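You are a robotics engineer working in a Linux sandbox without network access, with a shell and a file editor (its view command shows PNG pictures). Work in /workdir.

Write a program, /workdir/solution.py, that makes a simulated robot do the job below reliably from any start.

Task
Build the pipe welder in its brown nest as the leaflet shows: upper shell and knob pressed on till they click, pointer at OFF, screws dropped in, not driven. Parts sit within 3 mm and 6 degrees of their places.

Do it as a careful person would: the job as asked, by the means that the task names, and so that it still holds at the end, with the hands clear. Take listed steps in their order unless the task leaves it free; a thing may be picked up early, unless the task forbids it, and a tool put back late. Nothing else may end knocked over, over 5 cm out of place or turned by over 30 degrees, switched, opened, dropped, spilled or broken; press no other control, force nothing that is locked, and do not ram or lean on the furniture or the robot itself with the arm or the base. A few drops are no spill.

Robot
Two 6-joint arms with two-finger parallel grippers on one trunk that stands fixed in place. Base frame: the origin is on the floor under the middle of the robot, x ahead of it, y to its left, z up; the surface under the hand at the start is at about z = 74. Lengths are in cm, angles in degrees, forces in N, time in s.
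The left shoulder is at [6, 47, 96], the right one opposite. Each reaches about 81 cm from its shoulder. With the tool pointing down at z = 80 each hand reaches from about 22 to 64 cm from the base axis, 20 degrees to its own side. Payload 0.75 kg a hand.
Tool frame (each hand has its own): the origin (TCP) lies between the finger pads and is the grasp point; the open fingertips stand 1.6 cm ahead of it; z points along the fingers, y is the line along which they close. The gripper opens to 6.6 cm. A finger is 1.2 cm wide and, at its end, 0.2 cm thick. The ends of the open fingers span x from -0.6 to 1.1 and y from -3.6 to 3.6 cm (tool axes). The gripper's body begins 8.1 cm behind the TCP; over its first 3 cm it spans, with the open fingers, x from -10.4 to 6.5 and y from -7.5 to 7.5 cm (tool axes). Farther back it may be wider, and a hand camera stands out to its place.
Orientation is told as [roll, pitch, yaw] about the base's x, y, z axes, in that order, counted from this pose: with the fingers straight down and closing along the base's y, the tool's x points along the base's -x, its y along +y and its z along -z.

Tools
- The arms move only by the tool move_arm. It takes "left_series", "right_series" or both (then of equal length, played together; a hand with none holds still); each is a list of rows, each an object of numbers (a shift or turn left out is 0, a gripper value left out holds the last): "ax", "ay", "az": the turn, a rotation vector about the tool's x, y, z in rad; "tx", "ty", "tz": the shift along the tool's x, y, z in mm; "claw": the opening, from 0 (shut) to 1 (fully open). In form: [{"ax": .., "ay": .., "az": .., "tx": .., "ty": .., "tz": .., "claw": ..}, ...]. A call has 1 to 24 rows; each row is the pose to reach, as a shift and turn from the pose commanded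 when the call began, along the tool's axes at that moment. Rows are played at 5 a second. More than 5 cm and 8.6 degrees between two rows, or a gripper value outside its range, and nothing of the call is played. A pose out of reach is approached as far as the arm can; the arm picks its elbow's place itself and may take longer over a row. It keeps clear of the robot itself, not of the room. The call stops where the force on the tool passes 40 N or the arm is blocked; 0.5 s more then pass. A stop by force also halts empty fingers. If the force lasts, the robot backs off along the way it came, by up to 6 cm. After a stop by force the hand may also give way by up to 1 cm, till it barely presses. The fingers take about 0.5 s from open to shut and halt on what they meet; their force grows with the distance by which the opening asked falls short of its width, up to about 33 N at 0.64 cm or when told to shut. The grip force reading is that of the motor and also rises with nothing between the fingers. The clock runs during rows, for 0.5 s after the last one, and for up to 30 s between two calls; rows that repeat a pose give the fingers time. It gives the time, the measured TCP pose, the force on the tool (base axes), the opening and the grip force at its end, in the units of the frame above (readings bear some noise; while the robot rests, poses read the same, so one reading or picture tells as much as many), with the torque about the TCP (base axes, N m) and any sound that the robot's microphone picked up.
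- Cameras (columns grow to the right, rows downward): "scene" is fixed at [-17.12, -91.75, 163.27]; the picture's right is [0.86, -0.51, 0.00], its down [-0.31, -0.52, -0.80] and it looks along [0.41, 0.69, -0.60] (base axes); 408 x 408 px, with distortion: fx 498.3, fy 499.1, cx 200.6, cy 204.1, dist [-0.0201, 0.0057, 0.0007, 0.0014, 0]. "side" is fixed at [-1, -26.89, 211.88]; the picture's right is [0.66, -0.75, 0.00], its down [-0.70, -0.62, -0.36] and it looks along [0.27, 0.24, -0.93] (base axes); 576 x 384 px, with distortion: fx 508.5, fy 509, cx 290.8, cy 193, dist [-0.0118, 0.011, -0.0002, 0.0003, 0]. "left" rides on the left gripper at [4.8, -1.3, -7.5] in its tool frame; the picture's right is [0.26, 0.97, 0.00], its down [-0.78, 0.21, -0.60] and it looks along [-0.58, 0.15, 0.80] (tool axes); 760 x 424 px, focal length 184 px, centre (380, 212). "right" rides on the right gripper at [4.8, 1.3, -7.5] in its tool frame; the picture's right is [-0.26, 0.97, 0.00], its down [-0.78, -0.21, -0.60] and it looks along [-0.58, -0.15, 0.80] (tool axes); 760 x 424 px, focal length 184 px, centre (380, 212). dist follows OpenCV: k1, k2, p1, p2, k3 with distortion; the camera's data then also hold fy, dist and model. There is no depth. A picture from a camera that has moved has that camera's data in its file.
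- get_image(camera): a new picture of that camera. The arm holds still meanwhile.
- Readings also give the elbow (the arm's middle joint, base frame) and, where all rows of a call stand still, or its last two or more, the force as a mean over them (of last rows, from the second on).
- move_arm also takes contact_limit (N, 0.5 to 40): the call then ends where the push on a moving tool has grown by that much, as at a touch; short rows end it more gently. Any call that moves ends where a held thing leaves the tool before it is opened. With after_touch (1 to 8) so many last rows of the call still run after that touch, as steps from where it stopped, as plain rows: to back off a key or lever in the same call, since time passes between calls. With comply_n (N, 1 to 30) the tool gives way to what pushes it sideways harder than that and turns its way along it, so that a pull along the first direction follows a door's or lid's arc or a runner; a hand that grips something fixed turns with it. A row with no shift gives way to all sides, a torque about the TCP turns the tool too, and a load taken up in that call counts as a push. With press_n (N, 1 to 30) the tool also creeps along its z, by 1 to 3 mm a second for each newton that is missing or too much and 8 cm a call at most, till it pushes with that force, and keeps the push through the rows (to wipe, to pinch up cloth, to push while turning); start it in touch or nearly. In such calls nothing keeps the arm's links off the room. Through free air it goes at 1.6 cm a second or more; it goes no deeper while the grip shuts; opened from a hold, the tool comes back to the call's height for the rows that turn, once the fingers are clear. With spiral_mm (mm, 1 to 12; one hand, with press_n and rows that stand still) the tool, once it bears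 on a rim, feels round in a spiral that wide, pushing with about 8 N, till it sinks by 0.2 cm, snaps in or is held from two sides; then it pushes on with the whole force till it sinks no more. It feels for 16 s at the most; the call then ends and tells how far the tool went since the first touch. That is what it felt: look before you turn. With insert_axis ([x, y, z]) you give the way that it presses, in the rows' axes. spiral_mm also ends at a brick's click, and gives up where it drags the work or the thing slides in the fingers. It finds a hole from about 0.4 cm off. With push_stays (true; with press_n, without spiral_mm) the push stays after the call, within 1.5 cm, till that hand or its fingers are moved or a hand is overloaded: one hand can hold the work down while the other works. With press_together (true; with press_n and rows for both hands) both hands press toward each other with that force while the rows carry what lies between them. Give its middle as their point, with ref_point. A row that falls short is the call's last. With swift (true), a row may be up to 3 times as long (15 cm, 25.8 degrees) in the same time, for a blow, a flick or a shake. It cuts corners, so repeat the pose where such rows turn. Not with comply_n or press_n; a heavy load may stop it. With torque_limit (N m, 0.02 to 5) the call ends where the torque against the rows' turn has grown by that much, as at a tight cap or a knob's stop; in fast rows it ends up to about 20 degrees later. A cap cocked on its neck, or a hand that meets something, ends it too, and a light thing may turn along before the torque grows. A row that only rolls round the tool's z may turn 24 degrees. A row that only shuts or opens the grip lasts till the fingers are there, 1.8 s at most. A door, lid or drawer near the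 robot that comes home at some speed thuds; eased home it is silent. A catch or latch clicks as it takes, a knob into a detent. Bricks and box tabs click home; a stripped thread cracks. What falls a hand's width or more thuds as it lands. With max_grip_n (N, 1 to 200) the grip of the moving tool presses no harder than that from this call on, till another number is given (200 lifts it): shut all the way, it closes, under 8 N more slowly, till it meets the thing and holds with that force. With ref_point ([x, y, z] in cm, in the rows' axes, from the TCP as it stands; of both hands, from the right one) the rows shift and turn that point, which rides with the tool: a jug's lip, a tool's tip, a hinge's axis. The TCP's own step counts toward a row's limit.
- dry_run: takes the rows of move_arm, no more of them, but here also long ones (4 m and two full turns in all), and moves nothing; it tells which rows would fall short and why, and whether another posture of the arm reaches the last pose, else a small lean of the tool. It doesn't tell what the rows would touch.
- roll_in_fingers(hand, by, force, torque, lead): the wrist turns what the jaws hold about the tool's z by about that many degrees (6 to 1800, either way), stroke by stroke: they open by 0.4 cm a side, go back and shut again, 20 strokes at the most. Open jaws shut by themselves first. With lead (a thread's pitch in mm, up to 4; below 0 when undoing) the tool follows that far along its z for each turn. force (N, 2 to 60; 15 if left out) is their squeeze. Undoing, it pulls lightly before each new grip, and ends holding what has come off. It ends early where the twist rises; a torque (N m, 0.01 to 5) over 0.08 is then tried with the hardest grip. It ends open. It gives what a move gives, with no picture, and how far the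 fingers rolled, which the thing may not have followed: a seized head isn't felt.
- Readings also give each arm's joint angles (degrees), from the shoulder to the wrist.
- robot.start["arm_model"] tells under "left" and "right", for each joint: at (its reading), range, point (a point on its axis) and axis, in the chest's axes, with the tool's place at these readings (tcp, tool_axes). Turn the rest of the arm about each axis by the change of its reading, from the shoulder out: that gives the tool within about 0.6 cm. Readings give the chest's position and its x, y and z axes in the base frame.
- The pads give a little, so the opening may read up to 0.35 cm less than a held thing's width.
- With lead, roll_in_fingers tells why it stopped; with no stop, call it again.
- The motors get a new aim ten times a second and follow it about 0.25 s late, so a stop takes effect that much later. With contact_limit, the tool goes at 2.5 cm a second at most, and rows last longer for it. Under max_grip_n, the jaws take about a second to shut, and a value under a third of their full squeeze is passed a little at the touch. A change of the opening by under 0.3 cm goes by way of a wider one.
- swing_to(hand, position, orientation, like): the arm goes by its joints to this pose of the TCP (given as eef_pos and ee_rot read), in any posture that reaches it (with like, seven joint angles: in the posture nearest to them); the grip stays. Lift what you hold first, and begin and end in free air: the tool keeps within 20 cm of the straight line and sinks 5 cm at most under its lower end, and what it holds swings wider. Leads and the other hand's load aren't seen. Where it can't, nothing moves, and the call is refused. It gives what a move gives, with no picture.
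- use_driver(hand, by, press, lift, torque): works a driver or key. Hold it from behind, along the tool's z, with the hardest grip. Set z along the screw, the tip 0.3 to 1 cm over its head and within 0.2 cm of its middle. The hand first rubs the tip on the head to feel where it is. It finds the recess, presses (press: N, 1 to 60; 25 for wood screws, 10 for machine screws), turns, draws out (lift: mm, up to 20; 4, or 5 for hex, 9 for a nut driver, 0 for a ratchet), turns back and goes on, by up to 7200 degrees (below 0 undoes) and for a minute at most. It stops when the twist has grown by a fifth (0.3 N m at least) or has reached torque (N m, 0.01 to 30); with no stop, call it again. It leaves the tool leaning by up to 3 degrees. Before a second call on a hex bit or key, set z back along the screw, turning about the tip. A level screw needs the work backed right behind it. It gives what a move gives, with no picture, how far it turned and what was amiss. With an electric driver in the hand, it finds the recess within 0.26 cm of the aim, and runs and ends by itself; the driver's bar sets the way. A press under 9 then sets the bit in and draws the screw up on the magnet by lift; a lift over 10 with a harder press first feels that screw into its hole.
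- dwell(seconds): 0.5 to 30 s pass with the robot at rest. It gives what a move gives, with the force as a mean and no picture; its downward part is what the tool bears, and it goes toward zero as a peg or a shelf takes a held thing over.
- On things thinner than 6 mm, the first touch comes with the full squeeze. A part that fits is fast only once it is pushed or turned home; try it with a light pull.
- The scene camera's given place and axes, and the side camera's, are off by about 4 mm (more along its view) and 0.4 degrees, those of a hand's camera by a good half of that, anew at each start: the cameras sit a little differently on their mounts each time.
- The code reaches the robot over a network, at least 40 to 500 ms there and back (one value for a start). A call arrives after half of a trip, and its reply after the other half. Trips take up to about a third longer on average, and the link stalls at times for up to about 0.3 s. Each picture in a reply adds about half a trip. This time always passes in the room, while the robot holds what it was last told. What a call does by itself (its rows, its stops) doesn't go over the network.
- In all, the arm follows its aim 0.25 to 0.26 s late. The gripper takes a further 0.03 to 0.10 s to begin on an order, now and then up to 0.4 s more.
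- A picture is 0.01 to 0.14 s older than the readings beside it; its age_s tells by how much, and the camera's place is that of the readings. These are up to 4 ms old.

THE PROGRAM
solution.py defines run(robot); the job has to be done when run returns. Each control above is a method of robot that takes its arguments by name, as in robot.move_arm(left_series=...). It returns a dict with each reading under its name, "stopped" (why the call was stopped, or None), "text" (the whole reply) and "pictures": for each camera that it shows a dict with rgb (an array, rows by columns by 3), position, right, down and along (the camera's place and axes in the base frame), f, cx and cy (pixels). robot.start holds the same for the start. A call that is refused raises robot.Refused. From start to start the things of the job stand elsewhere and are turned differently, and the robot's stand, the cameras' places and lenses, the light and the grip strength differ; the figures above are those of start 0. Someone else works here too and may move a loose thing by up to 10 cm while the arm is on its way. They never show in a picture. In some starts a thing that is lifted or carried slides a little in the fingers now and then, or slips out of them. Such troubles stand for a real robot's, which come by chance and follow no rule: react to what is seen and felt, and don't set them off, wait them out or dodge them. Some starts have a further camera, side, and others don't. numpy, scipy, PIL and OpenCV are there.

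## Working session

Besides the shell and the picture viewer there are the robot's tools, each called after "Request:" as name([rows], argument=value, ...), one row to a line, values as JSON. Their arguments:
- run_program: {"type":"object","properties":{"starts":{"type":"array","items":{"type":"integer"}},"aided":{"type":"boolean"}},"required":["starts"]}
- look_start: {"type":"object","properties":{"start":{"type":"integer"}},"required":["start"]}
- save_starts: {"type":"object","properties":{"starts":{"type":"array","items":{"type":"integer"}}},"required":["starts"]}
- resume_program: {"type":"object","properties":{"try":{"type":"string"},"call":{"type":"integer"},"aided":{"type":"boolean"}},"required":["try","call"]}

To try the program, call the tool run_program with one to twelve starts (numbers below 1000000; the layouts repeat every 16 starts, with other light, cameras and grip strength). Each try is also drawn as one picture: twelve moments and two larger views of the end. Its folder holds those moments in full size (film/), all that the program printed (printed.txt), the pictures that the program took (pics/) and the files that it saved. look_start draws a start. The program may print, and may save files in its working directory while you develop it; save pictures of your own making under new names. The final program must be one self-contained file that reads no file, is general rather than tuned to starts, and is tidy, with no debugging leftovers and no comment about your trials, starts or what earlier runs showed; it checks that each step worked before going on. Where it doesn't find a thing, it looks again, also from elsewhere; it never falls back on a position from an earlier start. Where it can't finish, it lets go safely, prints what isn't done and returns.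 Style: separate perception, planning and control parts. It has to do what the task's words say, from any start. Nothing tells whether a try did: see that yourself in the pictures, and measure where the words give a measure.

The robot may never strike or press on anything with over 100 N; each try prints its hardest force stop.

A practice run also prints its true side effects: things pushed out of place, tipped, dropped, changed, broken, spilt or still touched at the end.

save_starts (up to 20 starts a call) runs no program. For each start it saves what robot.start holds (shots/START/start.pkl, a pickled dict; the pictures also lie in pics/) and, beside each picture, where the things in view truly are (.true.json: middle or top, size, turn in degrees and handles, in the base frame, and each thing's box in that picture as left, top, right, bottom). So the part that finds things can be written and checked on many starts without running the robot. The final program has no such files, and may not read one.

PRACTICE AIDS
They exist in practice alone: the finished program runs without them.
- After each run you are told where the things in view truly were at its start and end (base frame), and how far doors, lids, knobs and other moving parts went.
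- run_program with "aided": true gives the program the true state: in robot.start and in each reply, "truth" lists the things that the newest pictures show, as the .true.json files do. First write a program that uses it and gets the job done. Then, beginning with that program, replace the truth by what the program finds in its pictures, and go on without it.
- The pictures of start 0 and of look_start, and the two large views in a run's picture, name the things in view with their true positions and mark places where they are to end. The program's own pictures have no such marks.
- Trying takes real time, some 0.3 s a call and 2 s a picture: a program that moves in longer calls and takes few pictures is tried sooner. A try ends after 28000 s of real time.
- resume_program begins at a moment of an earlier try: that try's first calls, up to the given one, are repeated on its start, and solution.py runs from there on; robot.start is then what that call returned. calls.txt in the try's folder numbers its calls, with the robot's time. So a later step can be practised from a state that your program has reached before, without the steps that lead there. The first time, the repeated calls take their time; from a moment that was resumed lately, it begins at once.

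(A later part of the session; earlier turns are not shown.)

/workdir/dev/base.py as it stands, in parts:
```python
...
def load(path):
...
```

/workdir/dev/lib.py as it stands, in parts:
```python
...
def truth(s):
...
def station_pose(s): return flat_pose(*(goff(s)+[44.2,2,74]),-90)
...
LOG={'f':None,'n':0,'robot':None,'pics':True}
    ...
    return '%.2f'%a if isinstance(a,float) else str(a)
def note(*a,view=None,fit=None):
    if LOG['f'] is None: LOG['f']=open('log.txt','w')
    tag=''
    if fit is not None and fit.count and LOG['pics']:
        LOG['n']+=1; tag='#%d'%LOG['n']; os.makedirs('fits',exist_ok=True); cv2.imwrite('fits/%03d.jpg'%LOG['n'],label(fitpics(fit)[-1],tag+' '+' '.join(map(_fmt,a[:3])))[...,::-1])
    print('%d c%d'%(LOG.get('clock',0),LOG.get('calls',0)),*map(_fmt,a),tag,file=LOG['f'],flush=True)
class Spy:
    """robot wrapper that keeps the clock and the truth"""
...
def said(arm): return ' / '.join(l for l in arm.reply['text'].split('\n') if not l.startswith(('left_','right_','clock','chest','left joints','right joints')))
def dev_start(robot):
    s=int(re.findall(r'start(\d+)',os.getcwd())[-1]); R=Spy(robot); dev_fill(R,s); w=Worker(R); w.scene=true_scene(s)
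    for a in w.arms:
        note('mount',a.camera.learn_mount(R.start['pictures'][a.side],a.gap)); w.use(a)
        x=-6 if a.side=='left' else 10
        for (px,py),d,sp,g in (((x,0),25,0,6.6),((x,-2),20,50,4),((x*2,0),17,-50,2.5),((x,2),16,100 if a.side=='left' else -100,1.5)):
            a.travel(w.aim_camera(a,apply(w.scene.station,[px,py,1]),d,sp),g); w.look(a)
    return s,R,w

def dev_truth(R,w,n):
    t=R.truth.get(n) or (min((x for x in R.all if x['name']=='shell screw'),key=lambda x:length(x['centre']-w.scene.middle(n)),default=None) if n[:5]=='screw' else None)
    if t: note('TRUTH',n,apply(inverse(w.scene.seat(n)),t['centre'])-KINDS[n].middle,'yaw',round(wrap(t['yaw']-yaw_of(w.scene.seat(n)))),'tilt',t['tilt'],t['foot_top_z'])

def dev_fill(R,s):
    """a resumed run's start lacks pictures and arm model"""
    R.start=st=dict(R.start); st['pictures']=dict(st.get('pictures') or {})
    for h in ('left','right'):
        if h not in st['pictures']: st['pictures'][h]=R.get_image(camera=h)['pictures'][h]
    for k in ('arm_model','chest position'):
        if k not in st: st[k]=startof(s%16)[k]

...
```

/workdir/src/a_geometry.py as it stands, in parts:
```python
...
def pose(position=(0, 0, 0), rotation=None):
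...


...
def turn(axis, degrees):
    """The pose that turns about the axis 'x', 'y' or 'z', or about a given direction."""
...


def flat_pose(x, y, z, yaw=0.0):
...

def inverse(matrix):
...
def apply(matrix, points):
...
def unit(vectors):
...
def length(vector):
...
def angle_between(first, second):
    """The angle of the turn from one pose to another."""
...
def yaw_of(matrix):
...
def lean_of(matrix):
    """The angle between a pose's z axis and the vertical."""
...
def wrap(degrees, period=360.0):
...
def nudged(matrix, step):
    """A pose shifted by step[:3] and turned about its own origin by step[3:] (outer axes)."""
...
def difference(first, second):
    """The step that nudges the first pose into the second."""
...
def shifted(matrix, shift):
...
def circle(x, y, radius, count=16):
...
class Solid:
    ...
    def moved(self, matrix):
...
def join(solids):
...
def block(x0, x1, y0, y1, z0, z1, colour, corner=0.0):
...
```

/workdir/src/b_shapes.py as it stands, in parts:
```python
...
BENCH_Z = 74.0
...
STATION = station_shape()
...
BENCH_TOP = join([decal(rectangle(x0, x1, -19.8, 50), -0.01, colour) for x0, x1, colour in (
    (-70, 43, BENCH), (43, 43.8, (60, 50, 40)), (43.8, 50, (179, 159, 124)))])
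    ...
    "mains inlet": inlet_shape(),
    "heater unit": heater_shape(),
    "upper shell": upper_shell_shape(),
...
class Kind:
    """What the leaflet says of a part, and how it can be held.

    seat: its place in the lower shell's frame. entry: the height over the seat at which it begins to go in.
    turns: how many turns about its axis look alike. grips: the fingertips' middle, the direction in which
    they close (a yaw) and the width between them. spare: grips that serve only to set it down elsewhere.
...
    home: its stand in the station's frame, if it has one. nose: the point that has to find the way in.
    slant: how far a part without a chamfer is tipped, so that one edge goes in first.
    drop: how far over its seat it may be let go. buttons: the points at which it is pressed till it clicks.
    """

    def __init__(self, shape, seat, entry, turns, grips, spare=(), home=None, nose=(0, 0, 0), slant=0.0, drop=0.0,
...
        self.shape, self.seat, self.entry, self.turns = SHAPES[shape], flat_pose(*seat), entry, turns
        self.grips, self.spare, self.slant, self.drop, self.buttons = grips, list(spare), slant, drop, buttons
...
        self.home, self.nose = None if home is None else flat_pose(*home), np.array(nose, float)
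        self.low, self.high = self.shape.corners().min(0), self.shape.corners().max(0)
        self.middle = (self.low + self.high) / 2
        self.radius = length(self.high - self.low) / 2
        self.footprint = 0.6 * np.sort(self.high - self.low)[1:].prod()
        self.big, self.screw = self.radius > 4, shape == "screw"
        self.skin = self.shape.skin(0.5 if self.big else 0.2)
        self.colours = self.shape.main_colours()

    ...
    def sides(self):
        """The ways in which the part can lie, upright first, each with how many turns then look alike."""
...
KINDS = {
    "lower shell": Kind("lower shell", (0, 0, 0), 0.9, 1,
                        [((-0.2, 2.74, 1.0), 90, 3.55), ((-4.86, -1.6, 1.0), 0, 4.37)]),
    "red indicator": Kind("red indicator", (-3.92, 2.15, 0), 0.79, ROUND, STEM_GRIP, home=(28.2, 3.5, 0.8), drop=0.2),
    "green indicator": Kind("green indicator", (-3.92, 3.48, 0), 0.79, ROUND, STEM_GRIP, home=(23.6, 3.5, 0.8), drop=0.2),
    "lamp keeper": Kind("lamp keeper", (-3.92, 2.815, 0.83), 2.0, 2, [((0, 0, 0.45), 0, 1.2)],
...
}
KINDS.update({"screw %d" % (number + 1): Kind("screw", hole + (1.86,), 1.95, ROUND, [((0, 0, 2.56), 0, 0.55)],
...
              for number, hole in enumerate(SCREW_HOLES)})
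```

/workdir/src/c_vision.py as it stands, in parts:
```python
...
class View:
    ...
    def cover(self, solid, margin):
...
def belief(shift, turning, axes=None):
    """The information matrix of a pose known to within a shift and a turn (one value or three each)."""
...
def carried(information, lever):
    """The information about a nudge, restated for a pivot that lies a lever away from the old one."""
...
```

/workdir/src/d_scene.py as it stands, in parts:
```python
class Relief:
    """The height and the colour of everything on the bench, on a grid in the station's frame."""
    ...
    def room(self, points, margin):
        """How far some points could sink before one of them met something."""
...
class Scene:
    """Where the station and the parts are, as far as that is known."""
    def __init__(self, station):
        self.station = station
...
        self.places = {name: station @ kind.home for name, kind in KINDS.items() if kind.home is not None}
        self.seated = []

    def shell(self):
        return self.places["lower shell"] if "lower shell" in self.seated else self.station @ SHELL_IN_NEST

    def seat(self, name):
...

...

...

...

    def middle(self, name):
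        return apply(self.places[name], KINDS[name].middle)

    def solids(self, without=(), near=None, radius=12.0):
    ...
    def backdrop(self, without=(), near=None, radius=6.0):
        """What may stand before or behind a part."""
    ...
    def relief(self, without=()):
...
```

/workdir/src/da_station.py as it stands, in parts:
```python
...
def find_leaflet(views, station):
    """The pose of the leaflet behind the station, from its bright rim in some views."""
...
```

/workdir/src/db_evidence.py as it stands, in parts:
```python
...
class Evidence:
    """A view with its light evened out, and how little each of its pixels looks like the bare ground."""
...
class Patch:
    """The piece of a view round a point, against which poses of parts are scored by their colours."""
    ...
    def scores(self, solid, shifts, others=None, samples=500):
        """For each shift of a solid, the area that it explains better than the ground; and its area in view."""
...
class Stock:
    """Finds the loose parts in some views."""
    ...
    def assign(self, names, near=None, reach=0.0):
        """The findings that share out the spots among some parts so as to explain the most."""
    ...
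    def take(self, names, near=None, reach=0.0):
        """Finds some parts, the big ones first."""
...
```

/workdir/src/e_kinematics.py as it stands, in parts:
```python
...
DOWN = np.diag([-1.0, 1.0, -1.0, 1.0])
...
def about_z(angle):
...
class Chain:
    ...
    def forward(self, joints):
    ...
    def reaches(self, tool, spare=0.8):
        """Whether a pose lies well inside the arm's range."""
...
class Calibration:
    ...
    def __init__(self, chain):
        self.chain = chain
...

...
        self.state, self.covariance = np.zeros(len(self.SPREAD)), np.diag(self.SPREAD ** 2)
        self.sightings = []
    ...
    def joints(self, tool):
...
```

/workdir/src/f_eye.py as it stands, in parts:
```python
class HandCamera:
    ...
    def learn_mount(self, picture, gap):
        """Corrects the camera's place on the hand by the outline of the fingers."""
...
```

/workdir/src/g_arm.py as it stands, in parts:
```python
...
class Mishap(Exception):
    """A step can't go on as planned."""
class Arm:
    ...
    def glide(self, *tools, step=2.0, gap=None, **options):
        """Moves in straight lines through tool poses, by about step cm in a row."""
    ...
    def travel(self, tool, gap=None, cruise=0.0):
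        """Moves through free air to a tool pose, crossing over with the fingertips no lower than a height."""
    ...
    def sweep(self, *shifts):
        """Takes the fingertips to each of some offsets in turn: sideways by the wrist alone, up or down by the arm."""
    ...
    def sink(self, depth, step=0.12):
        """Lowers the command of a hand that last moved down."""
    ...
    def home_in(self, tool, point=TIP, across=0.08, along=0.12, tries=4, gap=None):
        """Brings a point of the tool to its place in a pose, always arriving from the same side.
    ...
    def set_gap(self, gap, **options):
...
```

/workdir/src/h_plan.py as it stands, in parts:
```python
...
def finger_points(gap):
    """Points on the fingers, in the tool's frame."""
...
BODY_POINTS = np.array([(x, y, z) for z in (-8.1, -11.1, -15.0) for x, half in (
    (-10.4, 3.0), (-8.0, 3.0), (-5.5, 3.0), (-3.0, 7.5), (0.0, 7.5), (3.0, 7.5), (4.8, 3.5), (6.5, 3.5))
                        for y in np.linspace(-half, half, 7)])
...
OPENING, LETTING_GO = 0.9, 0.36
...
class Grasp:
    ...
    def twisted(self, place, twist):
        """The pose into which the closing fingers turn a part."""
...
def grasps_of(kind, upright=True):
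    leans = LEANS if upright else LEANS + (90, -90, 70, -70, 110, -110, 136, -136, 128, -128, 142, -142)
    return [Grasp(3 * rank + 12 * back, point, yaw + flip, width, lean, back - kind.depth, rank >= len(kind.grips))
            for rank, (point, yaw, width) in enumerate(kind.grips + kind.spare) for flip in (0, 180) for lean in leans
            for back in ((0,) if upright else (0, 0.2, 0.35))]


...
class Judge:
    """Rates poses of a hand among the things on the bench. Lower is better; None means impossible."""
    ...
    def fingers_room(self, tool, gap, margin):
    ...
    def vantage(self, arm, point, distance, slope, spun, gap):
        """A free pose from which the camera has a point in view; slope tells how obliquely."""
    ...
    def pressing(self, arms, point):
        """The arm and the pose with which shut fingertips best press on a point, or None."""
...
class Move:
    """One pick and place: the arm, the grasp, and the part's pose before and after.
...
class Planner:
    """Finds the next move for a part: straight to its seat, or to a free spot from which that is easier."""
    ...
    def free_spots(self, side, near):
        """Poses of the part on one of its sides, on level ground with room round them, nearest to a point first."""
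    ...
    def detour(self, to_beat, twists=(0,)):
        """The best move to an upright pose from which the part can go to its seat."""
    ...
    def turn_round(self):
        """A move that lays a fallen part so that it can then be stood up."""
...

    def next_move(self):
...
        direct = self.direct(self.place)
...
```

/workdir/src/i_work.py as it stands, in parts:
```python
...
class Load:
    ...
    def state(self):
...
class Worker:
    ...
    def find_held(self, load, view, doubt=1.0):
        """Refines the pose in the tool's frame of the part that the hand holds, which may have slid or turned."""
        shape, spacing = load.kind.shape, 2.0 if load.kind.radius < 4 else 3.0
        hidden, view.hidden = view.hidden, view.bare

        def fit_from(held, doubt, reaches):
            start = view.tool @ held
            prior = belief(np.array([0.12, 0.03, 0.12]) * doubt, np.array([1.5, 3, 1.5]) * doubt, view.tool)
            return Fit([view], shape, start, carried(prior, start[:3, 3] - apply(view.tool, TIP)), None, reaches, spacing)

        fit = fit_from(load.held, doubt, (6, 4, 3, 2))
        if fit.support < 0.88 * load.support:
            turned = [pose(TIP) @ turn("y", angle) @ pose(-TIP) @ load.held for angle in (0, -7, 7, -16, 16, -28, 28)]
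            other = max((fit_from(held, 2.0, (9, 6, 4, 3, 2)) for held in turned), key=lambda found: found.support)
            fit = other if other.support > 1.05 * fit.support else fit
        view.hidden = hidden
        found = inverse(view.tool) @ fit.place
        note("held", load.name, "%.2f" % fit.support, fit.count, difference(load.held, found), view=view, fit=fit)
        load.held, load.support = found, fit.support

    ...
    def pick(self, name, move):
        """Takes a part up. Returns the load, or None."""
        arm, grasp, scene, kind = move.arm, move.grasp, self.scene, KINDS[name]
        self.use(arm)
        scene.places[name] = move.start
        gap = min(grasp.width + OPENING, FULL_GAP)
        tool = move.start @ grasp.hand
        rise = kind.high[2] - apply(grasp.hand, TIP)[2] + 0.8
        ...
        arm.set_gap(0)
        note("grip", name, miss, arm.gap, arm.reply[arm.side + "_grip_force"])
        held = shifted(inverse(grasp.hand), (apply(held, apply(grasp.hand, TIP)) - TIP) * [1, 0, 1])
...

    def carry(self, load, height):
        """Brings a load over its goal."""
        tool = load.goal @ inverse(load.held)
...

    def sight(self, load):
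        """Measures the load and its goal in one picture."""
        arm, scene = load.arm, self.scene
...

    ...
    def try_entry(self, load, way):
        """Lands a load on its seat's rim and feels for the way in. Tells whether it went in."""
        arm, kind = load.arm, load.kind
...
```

```bash
cd /workdir; python - <<'E'
p='src/h_plan.py'; s=open(p).read()
s=s.replace('''        direct = self.direct(self.place)
        move = self.detour(np.inf if direct is None else direct.cost) or direct
        if move is None and lean_of(self.place) < 45:
            return self.detour(np.inf, (14, -14, 28, -28))
        return move or self.turn_round()
''','''        if lean_of(self.place) > 45:
            return self.detour(np.inf) or self.turn_round()
        direct = self.direct(self.place)
        return self.detour(np.inf if direct is None else direct.cost) or direct or self.detour(np.inf, (14, -14, 28, -28))
''')
s=s.replace("lean, back, rank >= len(kind.grips))","lean, back - kind.depth, rank >= len(kind.grips))")
open(p,'w').write(s)
p='src/b_shapes.py'; s=open(p).read()
s=s.replace("buttons=()):","buttons=(), depth=0.0):").replace("        self.home, self.nose =","        self.depth = depth\n        self.home, self.nose =")
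s=s.replace("spare: grips that serve only to set it down elsewhere.\n","spare: grips that serve only to set it down elsewhere.\n    depth: how far the fingertips reach past a grip's point.\n")
s=s.replace("[((0, 0, 2.0), 0, 0.55)],\n                                              home=(3.5 * (number - 2), 13.52, 0.4), drop=0.5)","[((0, 0, 2.56), 0, 0.55)],\n                                              home=(3.5 * (number - 2), 13.52, 0.4), drop=0.5, depth=0.55)")
open(p,'w').write(s)
p='src/d_scene.py'; s=open(p).read()
s=s.replace('''        self.leaflet = station @ flat_pose(-4, 19, 0)
''','''        self.leaflet = station @ flat_pose(-2, 18, 0)
''')
s=s.replace('''    def middle(self, name):''','''    def seat_part(self, name, place=None):
        """Notes a part as seated. If its place was measured, all that is built moves with it."""
        self.places[name] = self.seat(name)
        self.seated += [] if name in self.seated else [name]
        if place is not None:
            self.places.update({other: place @ inverse(KINDS[name].seat) @ KINDS[other].seat for other in self.seated})

    def loose(self):
        """The parts that lie about, or whose places aren't known."""
        return [name for name, kind in KINDS.items() if name not in self.seated and not self.at_home(name)]

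    def at_home(self, name):
        home = KINDS[name].home
        return home is not None and name in self.places and length((self.station @ home - self.places[name])[:3, 3]) < 0.6

    def middle(self, name):''')
s=s.replace('''        return self.places["lower shell"] if self.seated else''','''        return self.places["lower shell"] if "lower shell" in self.seated else''')
open(p,'w').write(s)
E
cat > src/i_look.py <<'E'
# ======================================================================================
# The job: looking round
# ======================================================================================

CRUISE = BENCH_Z + 8.0
PARKED = {"left": flat_pose(28, 45, 100, -5) @ DOWN, "right": flat_pose(28, -45, 100, 5) @ DOWN}
OUTER_SIDE = {"left": -1, "right": 1}
ROUNDS = {"left": [(-12, -11), (-27, -11), (-42, -11), (-42, 3), (-28, 10), (-13, 8)],
          "right": [(5, -11), (20, -11), (35, -11), (35, 3), (20, 3), (4, 3), (4, 15), (19, 16), (35, 15), (31, 26)]}
LOOK_ALIKE = ["lamp keeper", "rocker switch", "mains inlet", "pointer knob"]


class Lookout:
    """Takes the hands' cameras round, and keeps the scene up to date."""

    def __init__(self, robot):
        self.robot = robot
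        self.arms = [Arm(robot, side) for side in ("left", "right")]
        self.scene, self.active = None, None

    def use(self, arm):
        """Parks the other arm."""
        for other in self.arms:
            if other is not arm and self.active is not arm:
                self.park(other)
        self.active = arm

    def park(self, arm):
        if length((arm.tool - PARKED[arm.side])[:3, 3]) > 4:
            arm.travel(PARKED[arm.side], cruise=CRUISE + 3)

    def look(self, arm, load=None):
        """A view from a hand's camera, placed by the station."""
        picture, view = arm.look()
        if load is None and arm.camera.mount_views < 4 and arm.gap > 1:
            arm.camera.learn_mount(picture, arm.gap)
            view = arm.camera.view(picture, arm.gap)
        view.bare = view.hidden
        if load is not None:
            view.cover(load.kind.shape.moved(view.tool @ load.held), 5)
        scene = self.scene
        others = join([BENCH_TOP.moved(scene.station)] + scene.solids([load.name] if load else []))
        fit = arm.camera.locate(view, STATION, scene.station, others)
        view.placed = fit.support > 0.4
        note("look", arm.side, "%.2f" % fit.support, fit.count, difference(arm.calibration.tool(view.joints), view.tool))
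        return view

    def visit(self, arm, point, distance, slope=0.14, spun=0.0, gap=FULL_GAP):
        """A list with the view of a point from a distance; it is empty if the arm can't get there."""
        tool = Judge(self.scene.relief()).vantage(arm, point, distance, slope, spun, gap)
        if tool is None:
            return []
        self.use(arm)
        arm.travel(tool, gap, CRUISE)
        return [self.look(arm)]

    def find_station(self):
        """Finds the station with the fixed cameras, or else with those of the hands."""
        pictures = self.robot.start["pictures"]
        fixed = [camera for camera in pictures if camera not in OUTER_SIDE]
        station, match = find_station([pictures[camera] for camera in fixed])
        if match < 0.25:
            for arm in self.arms:
                self.park(arm)
            station, match = find_station([self.robot.get_image(camera=camera)["pictures"][camera] for camera in pictures])
        if match < 0.15:
            raise Mishap("the nest isn't in sight")
        self.scene = Scene(station)

    def calibrate(self, arm):
        """Shows a hand's camera the station from several sides."""
        side = OUTER_SIDE[arm.side]
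        arm.camera.learn_mount(self.robot.start["pictures"][arm.side], arm.gap)
        for attempt in range(3):
            views = []
            for x, y, distance, spun, gap in ((9, 0, 28, 0, FULL_GAP), (9, -2, 21, 50, 4), (18, 0, 18, -50, 2.5),
                                              (9, 2, 17, -100 * side, 1.5)):
                point = apply(self.scene.station, [side * x, y - 3 * attempt, 1])
                views += self.visit(arm, point, distance, spun=spun + 20 * attempt, gap=gap)
            if sum(view.placed for view in views) >= 3:
                return views
            arm.calibration.forget()
        raise Mishap("the %s camera doesn't make out the station" % arm.side)

    def make_round(self, arm, points):
        return [view for x, y in points
                for view in self.visit(arm, apply(self.scene.station, [x, y, 1]), 21, spun=25 * OUTER_SIDE[arm.side])]

    def prepare(self):
        """Finds the station, the leaflet and the parts."""
        self.find_station()
        views = []
        for arm in self.arms:
            views += self.calibrate(arm) + self.make_round(arm, ROUNDS[arm.side][:6])
        self.scene.leaflet = find_leaflet(views, self.scene.station)
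        views += self.make_round(self.arms[1], ROUNDS["right"][6:])
        self.take_stock(views, self.scene.loose())

    def take_stock(self, views, names, near=None, reach=0.0):
        found = Stock(self.scene, views, names).take(names, near, reach) if views else {}
        for name, finding in found.items():
            note("found", name, "sc %.1f q %.2f sup %.2f" % (finding.score, finding.quality, finding.fit.support), apply(inverse(self.scene.station), apply(finding.place, KINDS[name].middle)), "yaw %.0f lean %.0f" % (yaw_of(finding.place), lean_of(finding.place)), fit=finding.fit)
            self.scene.places[name] = finding.place
        return found

    def arms_near(self, point):
        """Both arms, the handier one first."""
        return sorted(self.arms, key=lambda arm: length(point - arm.chain.shoulder) - 8 * (arm is self.active))

    def inspect(self, name):
        """Looks closely at where a part was last seen. Tells whether it is there."""
        scene, kind, point = self.scene, KINDS[name], self.scene.middle(name)
        views = []
        for arm in self.arms_near(point):
            for spun in () if views else sorted((-45, 45), key=lambda angle: abs(angle - arm.joints[5])):
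                views += self.visit(arm, point, 19 if kind.big else 14, 0.3 if kind.big else 0.5, spun)
        names = [other for other in LOOK_ALIKE if other in scene.loose()] if name in LOOK_ALIKE else [name]
        stock = Stock(scene, views, names)
        found = stock.assign(names, point, 0.6 * kind.radius + 1) if views else {}
        for other, finding in found.items():
            note("close", other, "sc %.1f q %.2f sup %.2f" % (finding.score, finding.quality, finding.fit.support), difference(scene.places.get(other, pose()), finding.place), "lean %.0f" % lean_of(finding.place), fit=finding.fit)
            scene.places[other] = finding.place
        return name in found

    def search(self, name, near):
        """Looks for a part round a point, then all over the bench. Tells whether it was found."""
        scene = self.scene
        scene.places.pop(name, None)
        if near is not None:
            x, y, _ = apply(inverse(scene.station), near)
            points = [(x, y)] + [(np.clip(x + dx, -48, 40), np.clip(y + dy, -13, 26)) for dx, dy in circle(0, 0, 8, 4)]
            views = self.make_round(self.arms_near(near)[0], points)
            names = [other for other in scene.loose()
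                     if other not in scene.places or length(scene.middle(other) - near) < 16]
            if name in self.take_stock(views, names, near, 16):
                return True
        views = [view for arm in self.arms for view in self.make_round(arm, ROUNDS[arm.side])]
        return name in self.take_stock(views, scene.loose())

    def locate(self, name):
        """Makes sure of a part's pose. Tells whether it was found."""
        scene = self.scene
        for attempt in range(3):
            if scene.at_home(name) or name in scene.places and self.inspect(name):
                return True
            near = scene.middle(name) if name in scene.places and attempt == 0 else None
            if attempt == 2 or not self.search(name, near):
                return False

    def measure(self, name, view, shift, turning):
        """The fit of a part near where it is thought to be, give or take a shift and a turn."""
        kind, scene = KINDS[name], self.scene
        place, middle = scene.places[name], scene.middle(name)
        prior = carried(belief(shift, turning), place[:3, 3] - middle)
        reach = int(np.clip(np.max(shift) * 25, 4, 10))
        fit = Fit([view], kind.shape, place, prior, scene.backdrop([name], middle), (reach, max(3, reach // 2), 3, 2),
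                  3.0 if kind.big else 2.0)
        note("measure", name, "%.2f" % fit.support, fit.count, difference(place, fit.place), fit=fit)
        return fit

    def shows(self, name, view, place):
        """How well a view's colours bear out a part in a pose, from -1 to 1."""
        kind, scene = KINDS[name], self.scene
        ground = Relief(scene.station, [(BENCH_TOP + STATION).moved(scene.station)] + scene.solids([name]))
        middle = apply(place, kind.middle)
        explained, area = Patch(Evidence(view, ground), middle, 1.6 * kind.radius).scores(
            kind.shape.moved(place), np.zeros((1, 3)), scene.backdrop([name], middle), 1500)
        note("shows", name, "%.2f of %.1f" % (explained[0] / max(area, 0.1), area))
        return explained[0] / max(area, 0.1)

    def find_shell(self, view):
        """Refines the place of what is built so far, by the shell that shows most."""
        name = "upper shell" if "upper shell" in self.scene.seated else "lower shell"
        fit = self.measure(name, view, [0.08, 0.08, 0.04], [0.15, 0.15, 0.5])
        if fit.support > 0.3:
            self.scene.seat_part(name, fit.place)
E
python - <<'E'
p='/workdir/src/f_eye.py'; s=open(p).read()
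p2='/workdir/src/e_kinematics.py'; t=open(p2).read()
for q,u in((p,s),(p2,t)):
    u=u.replace('''        self.chain = chain
        self.state, self.covariance''','''        self.chain = chain
        self.forget()

    def forget(self):
        self.state, self.covariance''')
    open(q,'w').write(u)
E
grep -n "def forget" src/*.py
```

```text
src/e_kinematics.py:92:    def forget(self):
```

```bash
cd /workdir; git init -q . 2>/dev/null; rm -f src/i_work.py; cat > src/j_work.py <<'E'
# ======================================================================================
# The job: handling the parts
# ======================================================================================

SCREW_GAP = 0.25
HARDEST_PRESS = 13.0


class Load:
    """A part in a hand. held is its pose in the tool's frame, goal the pose that it is to take."""

    def __init__(self, name, move, held, asked):
        self.name, self.kind, self.move, self.arm = name, KINDS[name], move, move.arm
        self.held, self.support, self.pitch = held, 0.0, 0.0
        self.goal, self.twist = move.goal, pose()
        self.least_gap = max(self.arm.gap - 0.4, (self.arm.gap + asked) / 2)

    def is_held(self):
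        return self.arm.gap > self.least_gap

    def place(self):
        return self.arm.tool @ self.held

    def miss(self):
        return apply(self.goal, self.kind.nose) - apply(self.place(), self.kind.nose)

    def height(self):
        return -self.miss()[2]

    def entered(self):
        return self.height() < (0.3 if self.name == "heater unit" else self.kind.entry - 0.22)

    def tool_at(self, height):
        """The tool's pose that holds the part at a height over its goal."""
        return shifted(self.goal, height * UP) @ inverse(self.held)

    def lower(self, height, force):
        """Goes down to a height over the goal, or till the part bears on something with a force."""
        for step in range(12):
            way = self.height() - height
            if way < 0.04 or self.arm.force[2] > force:
                break
            self.arm.sink(min(way + 0.05, 0.4), 0.14)


class Worker:
    """Picks the parts up and sets them in."""

    def __init__(self, lookout):
        self.lookout, self.scene, self.arms = lookout, lookout.scene, lookout.arms
        self.load = None

    def find_held(self, load, view, doubt=1.0):
        """Refines the pose in the tool's frame of the part that the hand holds, which may have slid or turned."""
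        if not load.is_held():
            raise Mishap("the %s slipped out" % load.name)
        if load.kind.screw:
            note("screw", load.arm.gap, dump=(view, load, self.scene))
            return
        hidden, view.hidden = view.hidden, view.bare

        def fit_from(pitch, doubt, reaches):
            start = view.tool @ pitched(load.held, pitch)
            prior = belief(np.array([0.12, 0.03, 0.12]) * doubt, np.array([1.5, 3, 1.5]) * doubt, view.tool)
            return Fit([view], load.kind.shape, start, carried(prior, start[:3, 3] - apply(view.tool, TIP)), None,
                       reaches, 3.0 if load.kind.big else 2.0)

        fit = fit_from(load.pitch, doubt, (6, 4, 3, 2))
        if fit.support < max(0.88 * load.support, 0.3):
            other = max((fit_from(pitch, 2.0, (9, 6, 4, 3, 2)) for pitch in (0, -7, 7, -16, 16, -28, 28)),
                        key=lambda found: found.support)
            fit = other if other.support > 1.05 * fit.support else fit
        view.hidden = hidden
        found = inverse(view.tool) @ fit.place
        note("held", load.name, "%.2f" % fit.support, fit.count, difference(load.held, found), fit=fit)
        if load.name == "heater unit" and load.support:
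            load.pitch = float(np.degrees(difference(load.held, found)[4]))
        load.held, load.support = pitched(found, -load.pitch), fit.support

    def pick(self, name, move):
        """Takes a part up."""
        arm, grasp, scene, kind, lookout = move.arm, move.grasp, self.scene, KINDS[name], self.lookout
        lookout.use(arm)
        scene.places[name] = move.start
        tool, gap = grasp.twisted(move.start, move.twist) @ grasp.hand, grasp.gap(move.twist)
        rise = apply(move.start, kind.skin)[:, 2].max() - apply(tool, finger_points(gap))[:, 2].min() + 0.8
        arm.travel(shifted(tool, rise * UP), max(gap, 2.5), CRUISE)
        view = lookout.look(arm)
        doubt, tipping = (0.06 if scene.at_home(name) else 0.2), (0.7 if lean_of(move.start) < 3 else 3.0)
        fit = lookout.measure(name, view, [doubt, doubt, 0.04 * tipping], [tipping, tipping, 12 * doubt])
        if not scene.at_home(name) and lookout.shows(name, view, fit.place) < 0.1 and fit.support < 0.35:
            raise Mishap("the %s isn't where it was" % name)
        scene.places[name] = fit.place
        tool = arm.tool @ inverse(view.tool) @ grasp.twisted(fit.place, move.twist) @ grasp.hand
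        miss = arm.home_in(tool, across=0.08 if kind.screw else 0.12, tries=4, gap=gap)
        held = inverse(arm.tool) @ tool @ inverse(grasp.hand)
        held = shifted(inverse(grasp.hand), (apply(held, apply(grasp.hand, TIP)) - TIP) * [1, 0, 1])
        asked = SCREW_GAP if kind.screw else 0.0
        arm.set_gap(asked)
        note("grip", name, miss, arm.gap, arm.reply[arm.side + "_grip_force"])
        if not max(grasp.width - 0.45, asked + 0.05) < arm.gap < grasp.width + 0.3:
            arm.set_gap(gap)
            arm.rise(rise)
            raise Mishap("the fingers missed the %s" % name)
        load = self.load = Load(name, move, held, asked)
        arm.rise(3.5)
        self.find_held(load, lookout.look(arm, load))

    def carry(self, load, height):
        """Brings a load over its goal."""
        hanging = apply(load.arm.tool, TIP)[2] - apply(load.place(), load.kind.skin)[:, 2].min()
        load.arm.travel(self.reachable(load, height), None, CRUISE + hanging)
        self.sight(load)

    def reachable(self, load, height):
        """The tool's pose at a height over the goal, if the part hasn't turned too far in the fingers for that."""
        tool, judge = load.tool_at(0), Judge(self.scene.relief([load.name]))
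        turned = angle_between(load.held, inverse(load.move.grasp.hand))
        if not load.arm.chain.reaches(load.arm.chain.forward(load.arm.calibration.joints(tool)), 0.3) or turned > 4 and (
                judge.relief.room(apply(tool, BODY_POINTS), 0.2) < 0 or judge.fingers_room(tool, load.arm.gap, 0.0) < -0.5):
            raise Mishap("the %s has turned in the fingers" % load.name)
        return load.tool_at(height)

    def sight(self, load):
        """Measures the load and its goal in one picture."""
        arm, scene = load.arm, self.scene
        view = self.lookout.look(arm, load)
        goal = load.move.goal
        if load.move.to_seat and scene.seated:
            self.lookout.find_shell(view)
            goal = scene.seat(load.name) @ load.twist
        self.find_held(load, view, 0.5)
        load.goal = arm.tool @ inverse(view.tool) @ goal

    def set_down(self, load):
        """Stands a load on the bench."""
        self.carry(load, 1.5)
        load.arm.glide(self.reachable(load, 0.5), step=0.6)
        load.lower(-0.06, 5.0)
        place = load.place()
        self.scene.places[load.name] = shifted(place, (load.move.goal[2, 3] - place[2, 3]) * UP)
        self.let_go(load, OPENING)

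    def let_go(self, load, opening):
        arm, gap = load.arm, min(load.move.grasp.width + opening, FULL_GAP)
        top = apply(load.place(), load.kind.skin)[:, 2].max()
        self.load = None
        arm.set_gap(gap)
        arm.rise(top - apply(arm.tool, finger_points(gap))[:, 2].min() + 1.0)

    def try_entry(self, load, attempt):
        """Lands a load on its seat's rim and feels for the way in. Tells whether it went in."""
        arm, kind = load.arm, load.kind
        across = unit(self.reachable(load, 0)[:3, 1] * [1, 1, 0])
        along = np.cross(UP, across) * (-1) ** attempt
        landing = load.goal
        if kind.slant:
            landing = nudged(landing, np.r_[0.1 * along + 0.05 * UP, np.radians(kind.slant) * np.cross(along, UP)])
        if kind.screw:
            landing = shifted(landing, np.clip(0.012 * (attempt - 3), 0, 0.13) * about_z(2.4 * attempt)[:, 0])
        arm.home_in(shifted(landing, (kind.entry + 0.2) * UP) @ inverse(load.held), apply(load.held, kind.nose),
                    0.06 if kind.screw else 0.08, 0.15, 3)
        trace = [state(load)]
        if load.name == "heater unit":
            load.lower(0.12, 5.0)
        else:
            arm.sink(load.height() - kind.entry + (0.08 if kind.slant else 0.18))
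        trace += ["land", state(load)]
        if not kind.slant and not load.entered() and arm.force[2] < 4:
            arm.sink(0.15)
            trace += [state(load)]
        if not kind.slant and not kind.screw and not load.entered():
            toward = unit(load.miss() * [1, 1, 0])
            arm.sweep(*[toward * reach for reach in (0.2, 0.35, 0.35, 0, 0)])
            trace += ["sweep", state(load)]
        if not kind.screw and not load.entered():
            miss = load.miss() * [1, 1, 0]
            middle, end = miss @ across, miss @ along - 0.24
            arm.sweep(*[across * (middle + side) + along * reach for side, reach in zip(
                [0.3, 0.3, -0.3, -0.3] * 3, np.linspace(end + 0.42, end, 12))], miss - 0.1 * along, miss - 0.1 * UP)
            trace += ["raster", state(load)]
        if not load.entered() and arm.force[2] < 4.5:
            arm.sink(0.15)
            trace += [state(load)]
        note("TRY", load.name, "IN" if load.entered() else "no", *trace)
        return load.entered()

    def push_home(self, load):
        """Takes a load that has entered down to where it can be let go. Tells whether it got there."""
        kind, heard = load.kind, len(load.arm.sounds)
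        self.find_held(load, self.lookout.look(load.arm, load))
        nose = apply(load.arm.tool @ pitched(load.held, load.pitch), kind.nose) - apply(load.goal, kind.nose)
        note("in", state(load), lean_of(load.place()), nose)
        if not load.entered() or lean_of(load.place()) > kind.slant + 3 or nose[2] > load.height() + 0.3:
            return False
        load.lower(kind.drop, 7.0)
        if load.name == "pointer knob" and load.height() < 0.35 and len(load.arm.sounds) == heard:
            load.lower(-0.3, 9.0)
        note("down", state(load))
        return load.height() < kind.drop + 0.25 and length(load.miss()[:2]) < 0.33

    def insert(self, load):
        """Brings a load into its seat and lets it go."""
        arm, kind = load.arm, load.kind
        load.twist = inverse(self.scene.seat(load.name)) @ load.goal
        self.carry(load, kind.entry + (0.6 if kind.screw else 1.2))
        for attempt in range(30 if kind.screw else 6 if kind.big else 12):
            if self.try_entry(load, attempt) and self.push_home(load):
                self.scene.places[load.name] = self.scene.seat(load.name) @ load.twist
                self.let_go(load, 0.7 if kind.big or kind.screw else LETTING_GO)
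                return
            arm.rise(kind.entry + 0.7 - load.height())
            self.sight(load)
        raise Mishap("the %s doesn't go in" % load.name)

    def is_seated(self, name, arm):
        """Checks with a look whether a part that was let go sits in its seat."""
        scene, kind = self.scene, KINDS[name]
        arm.set_gap(max(arm.gap, min(arm.gap + 1.5, 4.0)))
        view, seat = self.lookout.look(arm), scene.places[name]
        fit = self.lookout.measure(name, view, [0.1, 0.1, 0.15], [2.0, 2.0, 3.0])
        self.lookout.shows(name, view, fit.place)
        scene.places[name] = fit.place
        return length(apply(fit.place, kind.middle) - apply(seat, kind.middle)) < 0.45 and angle_between(fit.place, seat) < 10

    def press(self, name, button):
        """Presses on a point of a seated part with shut fingertips. Tells whether it clicked."""
        point = apply(self.scene.seat(name), button)
        choice = Judge(self.scene.relief()).pressing(self.arms, point + 0.3 * UP)
        if choice is None:
            return False
        arm, tool = choice
        self.lookout.use(arm)
        arm.travel(shifted(tool, 1.5 * UP), 0, CRUISE)
        view, heard = self.lookout.look(arm), len(arm.sounds)
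        arm.home_in(arm.tool @ inverse(view.tool) @ shifted(tool, 0.2 * UP), across=0.15, along=0.2, tries=2)
        for step in range(10):
            arm.sink(0.2)
            note("press", apply(arm.tool, TIP) - point, arm.force, arm.sounds[heard:])
            if arm.force[2] > HARDEST_PRESS or len(arm.sounds) > heard:
                break
        arm.rise(2.5)
        return arm.sounds[heard:][-1:] in (["snap"], ["click"])

    def recover(self):
        """Gets the hand clear after a mishap, and stands what it still holds on the bench."""
        load, arm = self.load, self.lookout.active
        if load is not None:
            self.scene.places[load.name] = load.place()
        arm.rise(max(1.0, CRUISE - 1 - apply(arm.tool, TIP)[2]))
        if load is not None and load.is_held():
            load.move = Planner(self.scene, [arm], load.name).put_back(load.move, load.held)
            load.goal = load.move.goal
            arm.travel(load.tool_at(2.0), None, CRUISE + 2)
            arm.glide(load.tool_at(0.6), step=0.6)
            load.lower(-0.1, 5.0)
            self.scene.places[load.name] = load.place()
            self.let_go(load, OPENING)
        self.load = None

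    def place(self, name):
        """Makes one move with a part. Tells whether it then sits in its seat."""
        move = Planner(self.scene, self.arms, name).next_move()
        if move is None:
            raise Mishap("no hand can take the %s as it lies" % name)
        note("PLAN", name, move.arm.side, move.grasp.width, move.grasp.lean, move.twist, move.to_seat, move.cost)
        self.pick(name, move)
        if not move.to_seat:
            self.set_down(self.load)
            return False
        self.insert(self.load)
        return self.is_seated(name, move.arm)

    def install(self, name):
        """Does one part's step of the leaflet. Tells whether that worked."""
        for attempt in range(9):
            try:
                if self.load is not None:
                    self.recover()
                if name not in self.scene.seated:
                    if not self.lookout.locate(name):
                        return False
                    heard = [len(arm.sounds) for arm in self.arms]
                    if not self.place(name):
                        continue
                    self.scene.seat_part(name)
                    if any(arm.sounds[count:][-1:] == ["snap"] for arm, count in zip(self.arms, heard)):
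                        return True
                if not KINDS[name].buttons or any(self.press(name, button) for button in KINDS[name].buttons):
                    return True
                self.scene.seated.remove(name)
            except Mishap as mishap:
                note("MISHAP", str(mishap))
                if self.load is None:
                    self.recover()
        return False


def pitched(held, degrees):
    """A held part's pose after it has turned about the line between the fingertips."""
    return pose(TIP) @ turn("y", degrees) @ pose(-TIP) @ held
E
python - <<'E'
p='/workdir/src/h_plan.py'; s=open(p).read()
s=s.replace('''    def next_move(self):''','''    def put_back(self, move, held):
        """A move that stands a held part on the bench, with the hand turned as it was meant to be if need be."""
        grasp = copy.copy(move.grasp)
        for hand in (inverse(held), move.grasp.hand):
            grasp.hand = hand
            for spot in itertools.islice(self.free_spots(pose(), self.place[:3, 3]), 600):
                if self.judge.hand(move.arm, spot @ hand, grasp.gap(), 3.0) is not None:
                    return Move(0, move.arm, move.grasp, self.place, 0, spot @ hand @ held)
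        return Move(0, move.arm, move.grasp, self.place, 0, move.start @ move.grasp.hand @ held)

    def next_move(self):''').replace('''        grasp = copy.copy(move.grasp)
''','').replace('''            grasp.hand = hand
''','').replace("spot @ hand, grasp.gap(), 3.0) is not None","spot @ hand, move.grasp.gap(), 3.0) is not None")
open(p,'w').write(s)
p='/workdir/dev/lib.py'; s=open(p).read()
s=s.replace("def note(*a,view=None,fit=None):\n","""def state(L): return "(%.1f %.1f %.1f F%.0f)" % (*(10 * about_z(np.pi / 2) @ (-L.miss() - L.kind.entry * UP)), L.arm.force[2])
def note(*a,view=None,fit=None,dump=None):
    if dump is not None:
        v,L,sc=dump; d=dict(v.__dict__,_smooth=None); os.makedirs('dumps',exist_ok=True); LOG['d']=LOG.get('d',0)+1; a+=('d%d'%LOG['d'],)
        d['hidden']=d['bare']=None
        pickle.dump((d,L.name,L.held,L.arm.gap,L.arm.side,dict(sc.places),sc.seat(L.name),getattr(LOG['robot'],'all',None)),open('dumps/%03d.pkl'%LOG['d'],'wb'))
""")
a=s.index('def dev_start('); b=s.index('def dev_truth(')
s=s[:a]+'''def dev_robot(robot):
    s=int(re.findall(r'start(\\d+)',os.getcwd())[-1]); R=LOG['robot']=Spy(robot); dev_fill(R,s); return s,R
def dev_truth(R,sc,n,s):
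    M=sc.station@inverse(station_pose(s)); seat=inverse(M)@sc.seat(n)
    t=R.truth.get(n) or (min((x for x in R.all if x['name']=='shell screw'),key=lambda x:length(x['centre']-apply(seat,KINDS[n].middle)),default=None) if n[:5]=='screw' else None)
    if t: note('TRUTH',n,apply(inverse(seat),t['centre'])-KINDS[n].middle,'yaw',round(wrap(t['yaw']-yaw_of(seat),360/KINDS[n].turns)),'tilt',t['tilt'])
'''+s[s.index('def dev_fill('):]
open(p,'w').write(s)
E
cat > solution.py <<'E'
import sys; sys.path.insert(0,'/workdir/dev')
import lib
from lib import *
def run(robot):
    s,R=dev_robot(robot); k=Lookout(R); k.find_station(); sc=k.scene; M=sc.station@inverse(station_pose(s))
    F,leaf=pickle.load(open('/tmp/found%d.pkl'%(s%16),'rb')); sc.leaflet=M@leaf; sc.places.update({n:M@p for n,p in F.items()})
    a=k.arms[1]; k.calibrate(a); w=Worker(k); w.arms=[a]; k.arms_near=lambda p:[a]
    k.inspect('upper shell'); P=sc.places['upper shell']; low=sc.places['lower shell']
    sc.seated=['lower shell','upper shell']; sc.seat_part('upper shell',P); sc.places['other']=None; del sc.places['other']
    SH=SHAPES['lower shell']; KINDS['lower shell'].shape=block(0,.1,0,.1,1.9,2,YELLOW)
    for i in range(5):
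        n='screw %d'%(i+1); v=(i+s)%5; kind=KINDS[n]
        kind.depth,lib.SCREW_GAP=[(.55,.25),(.55,0),(.95,.25),(.3,.25),(.55,.36)][v]; note('VARIANT',v); kind.drop=.7
        try:
            m=Planner(sc,[a],n).direct(sc.places[n])
            if m is None: note('NOPLAN'); continue
            note('PLAN',n,m.grasp.lean); w.pick(n,m); w.insert(w.load); w.is_seated(n,a); sc.seat_part(n); dev_truth(R,sc,n,s)
        except Mishap as e:
            note('MISHAP',str(e)); a.rise(3); k.look(a); dev_truth(R,sc,n,s)
            a.travel(PARKED['right'],None,CRUISE); a.set_gap(2); w.load=None; sc.places.pop(n,None)
E
sed -i 's/for attempt in range(30 if kind.screw/for attempt in range(10 if kind.screw/' src/j_work.py; python -c "
import sys; sys.path.insert(0,'dev')
import lib"
```

```text
(no output)
```

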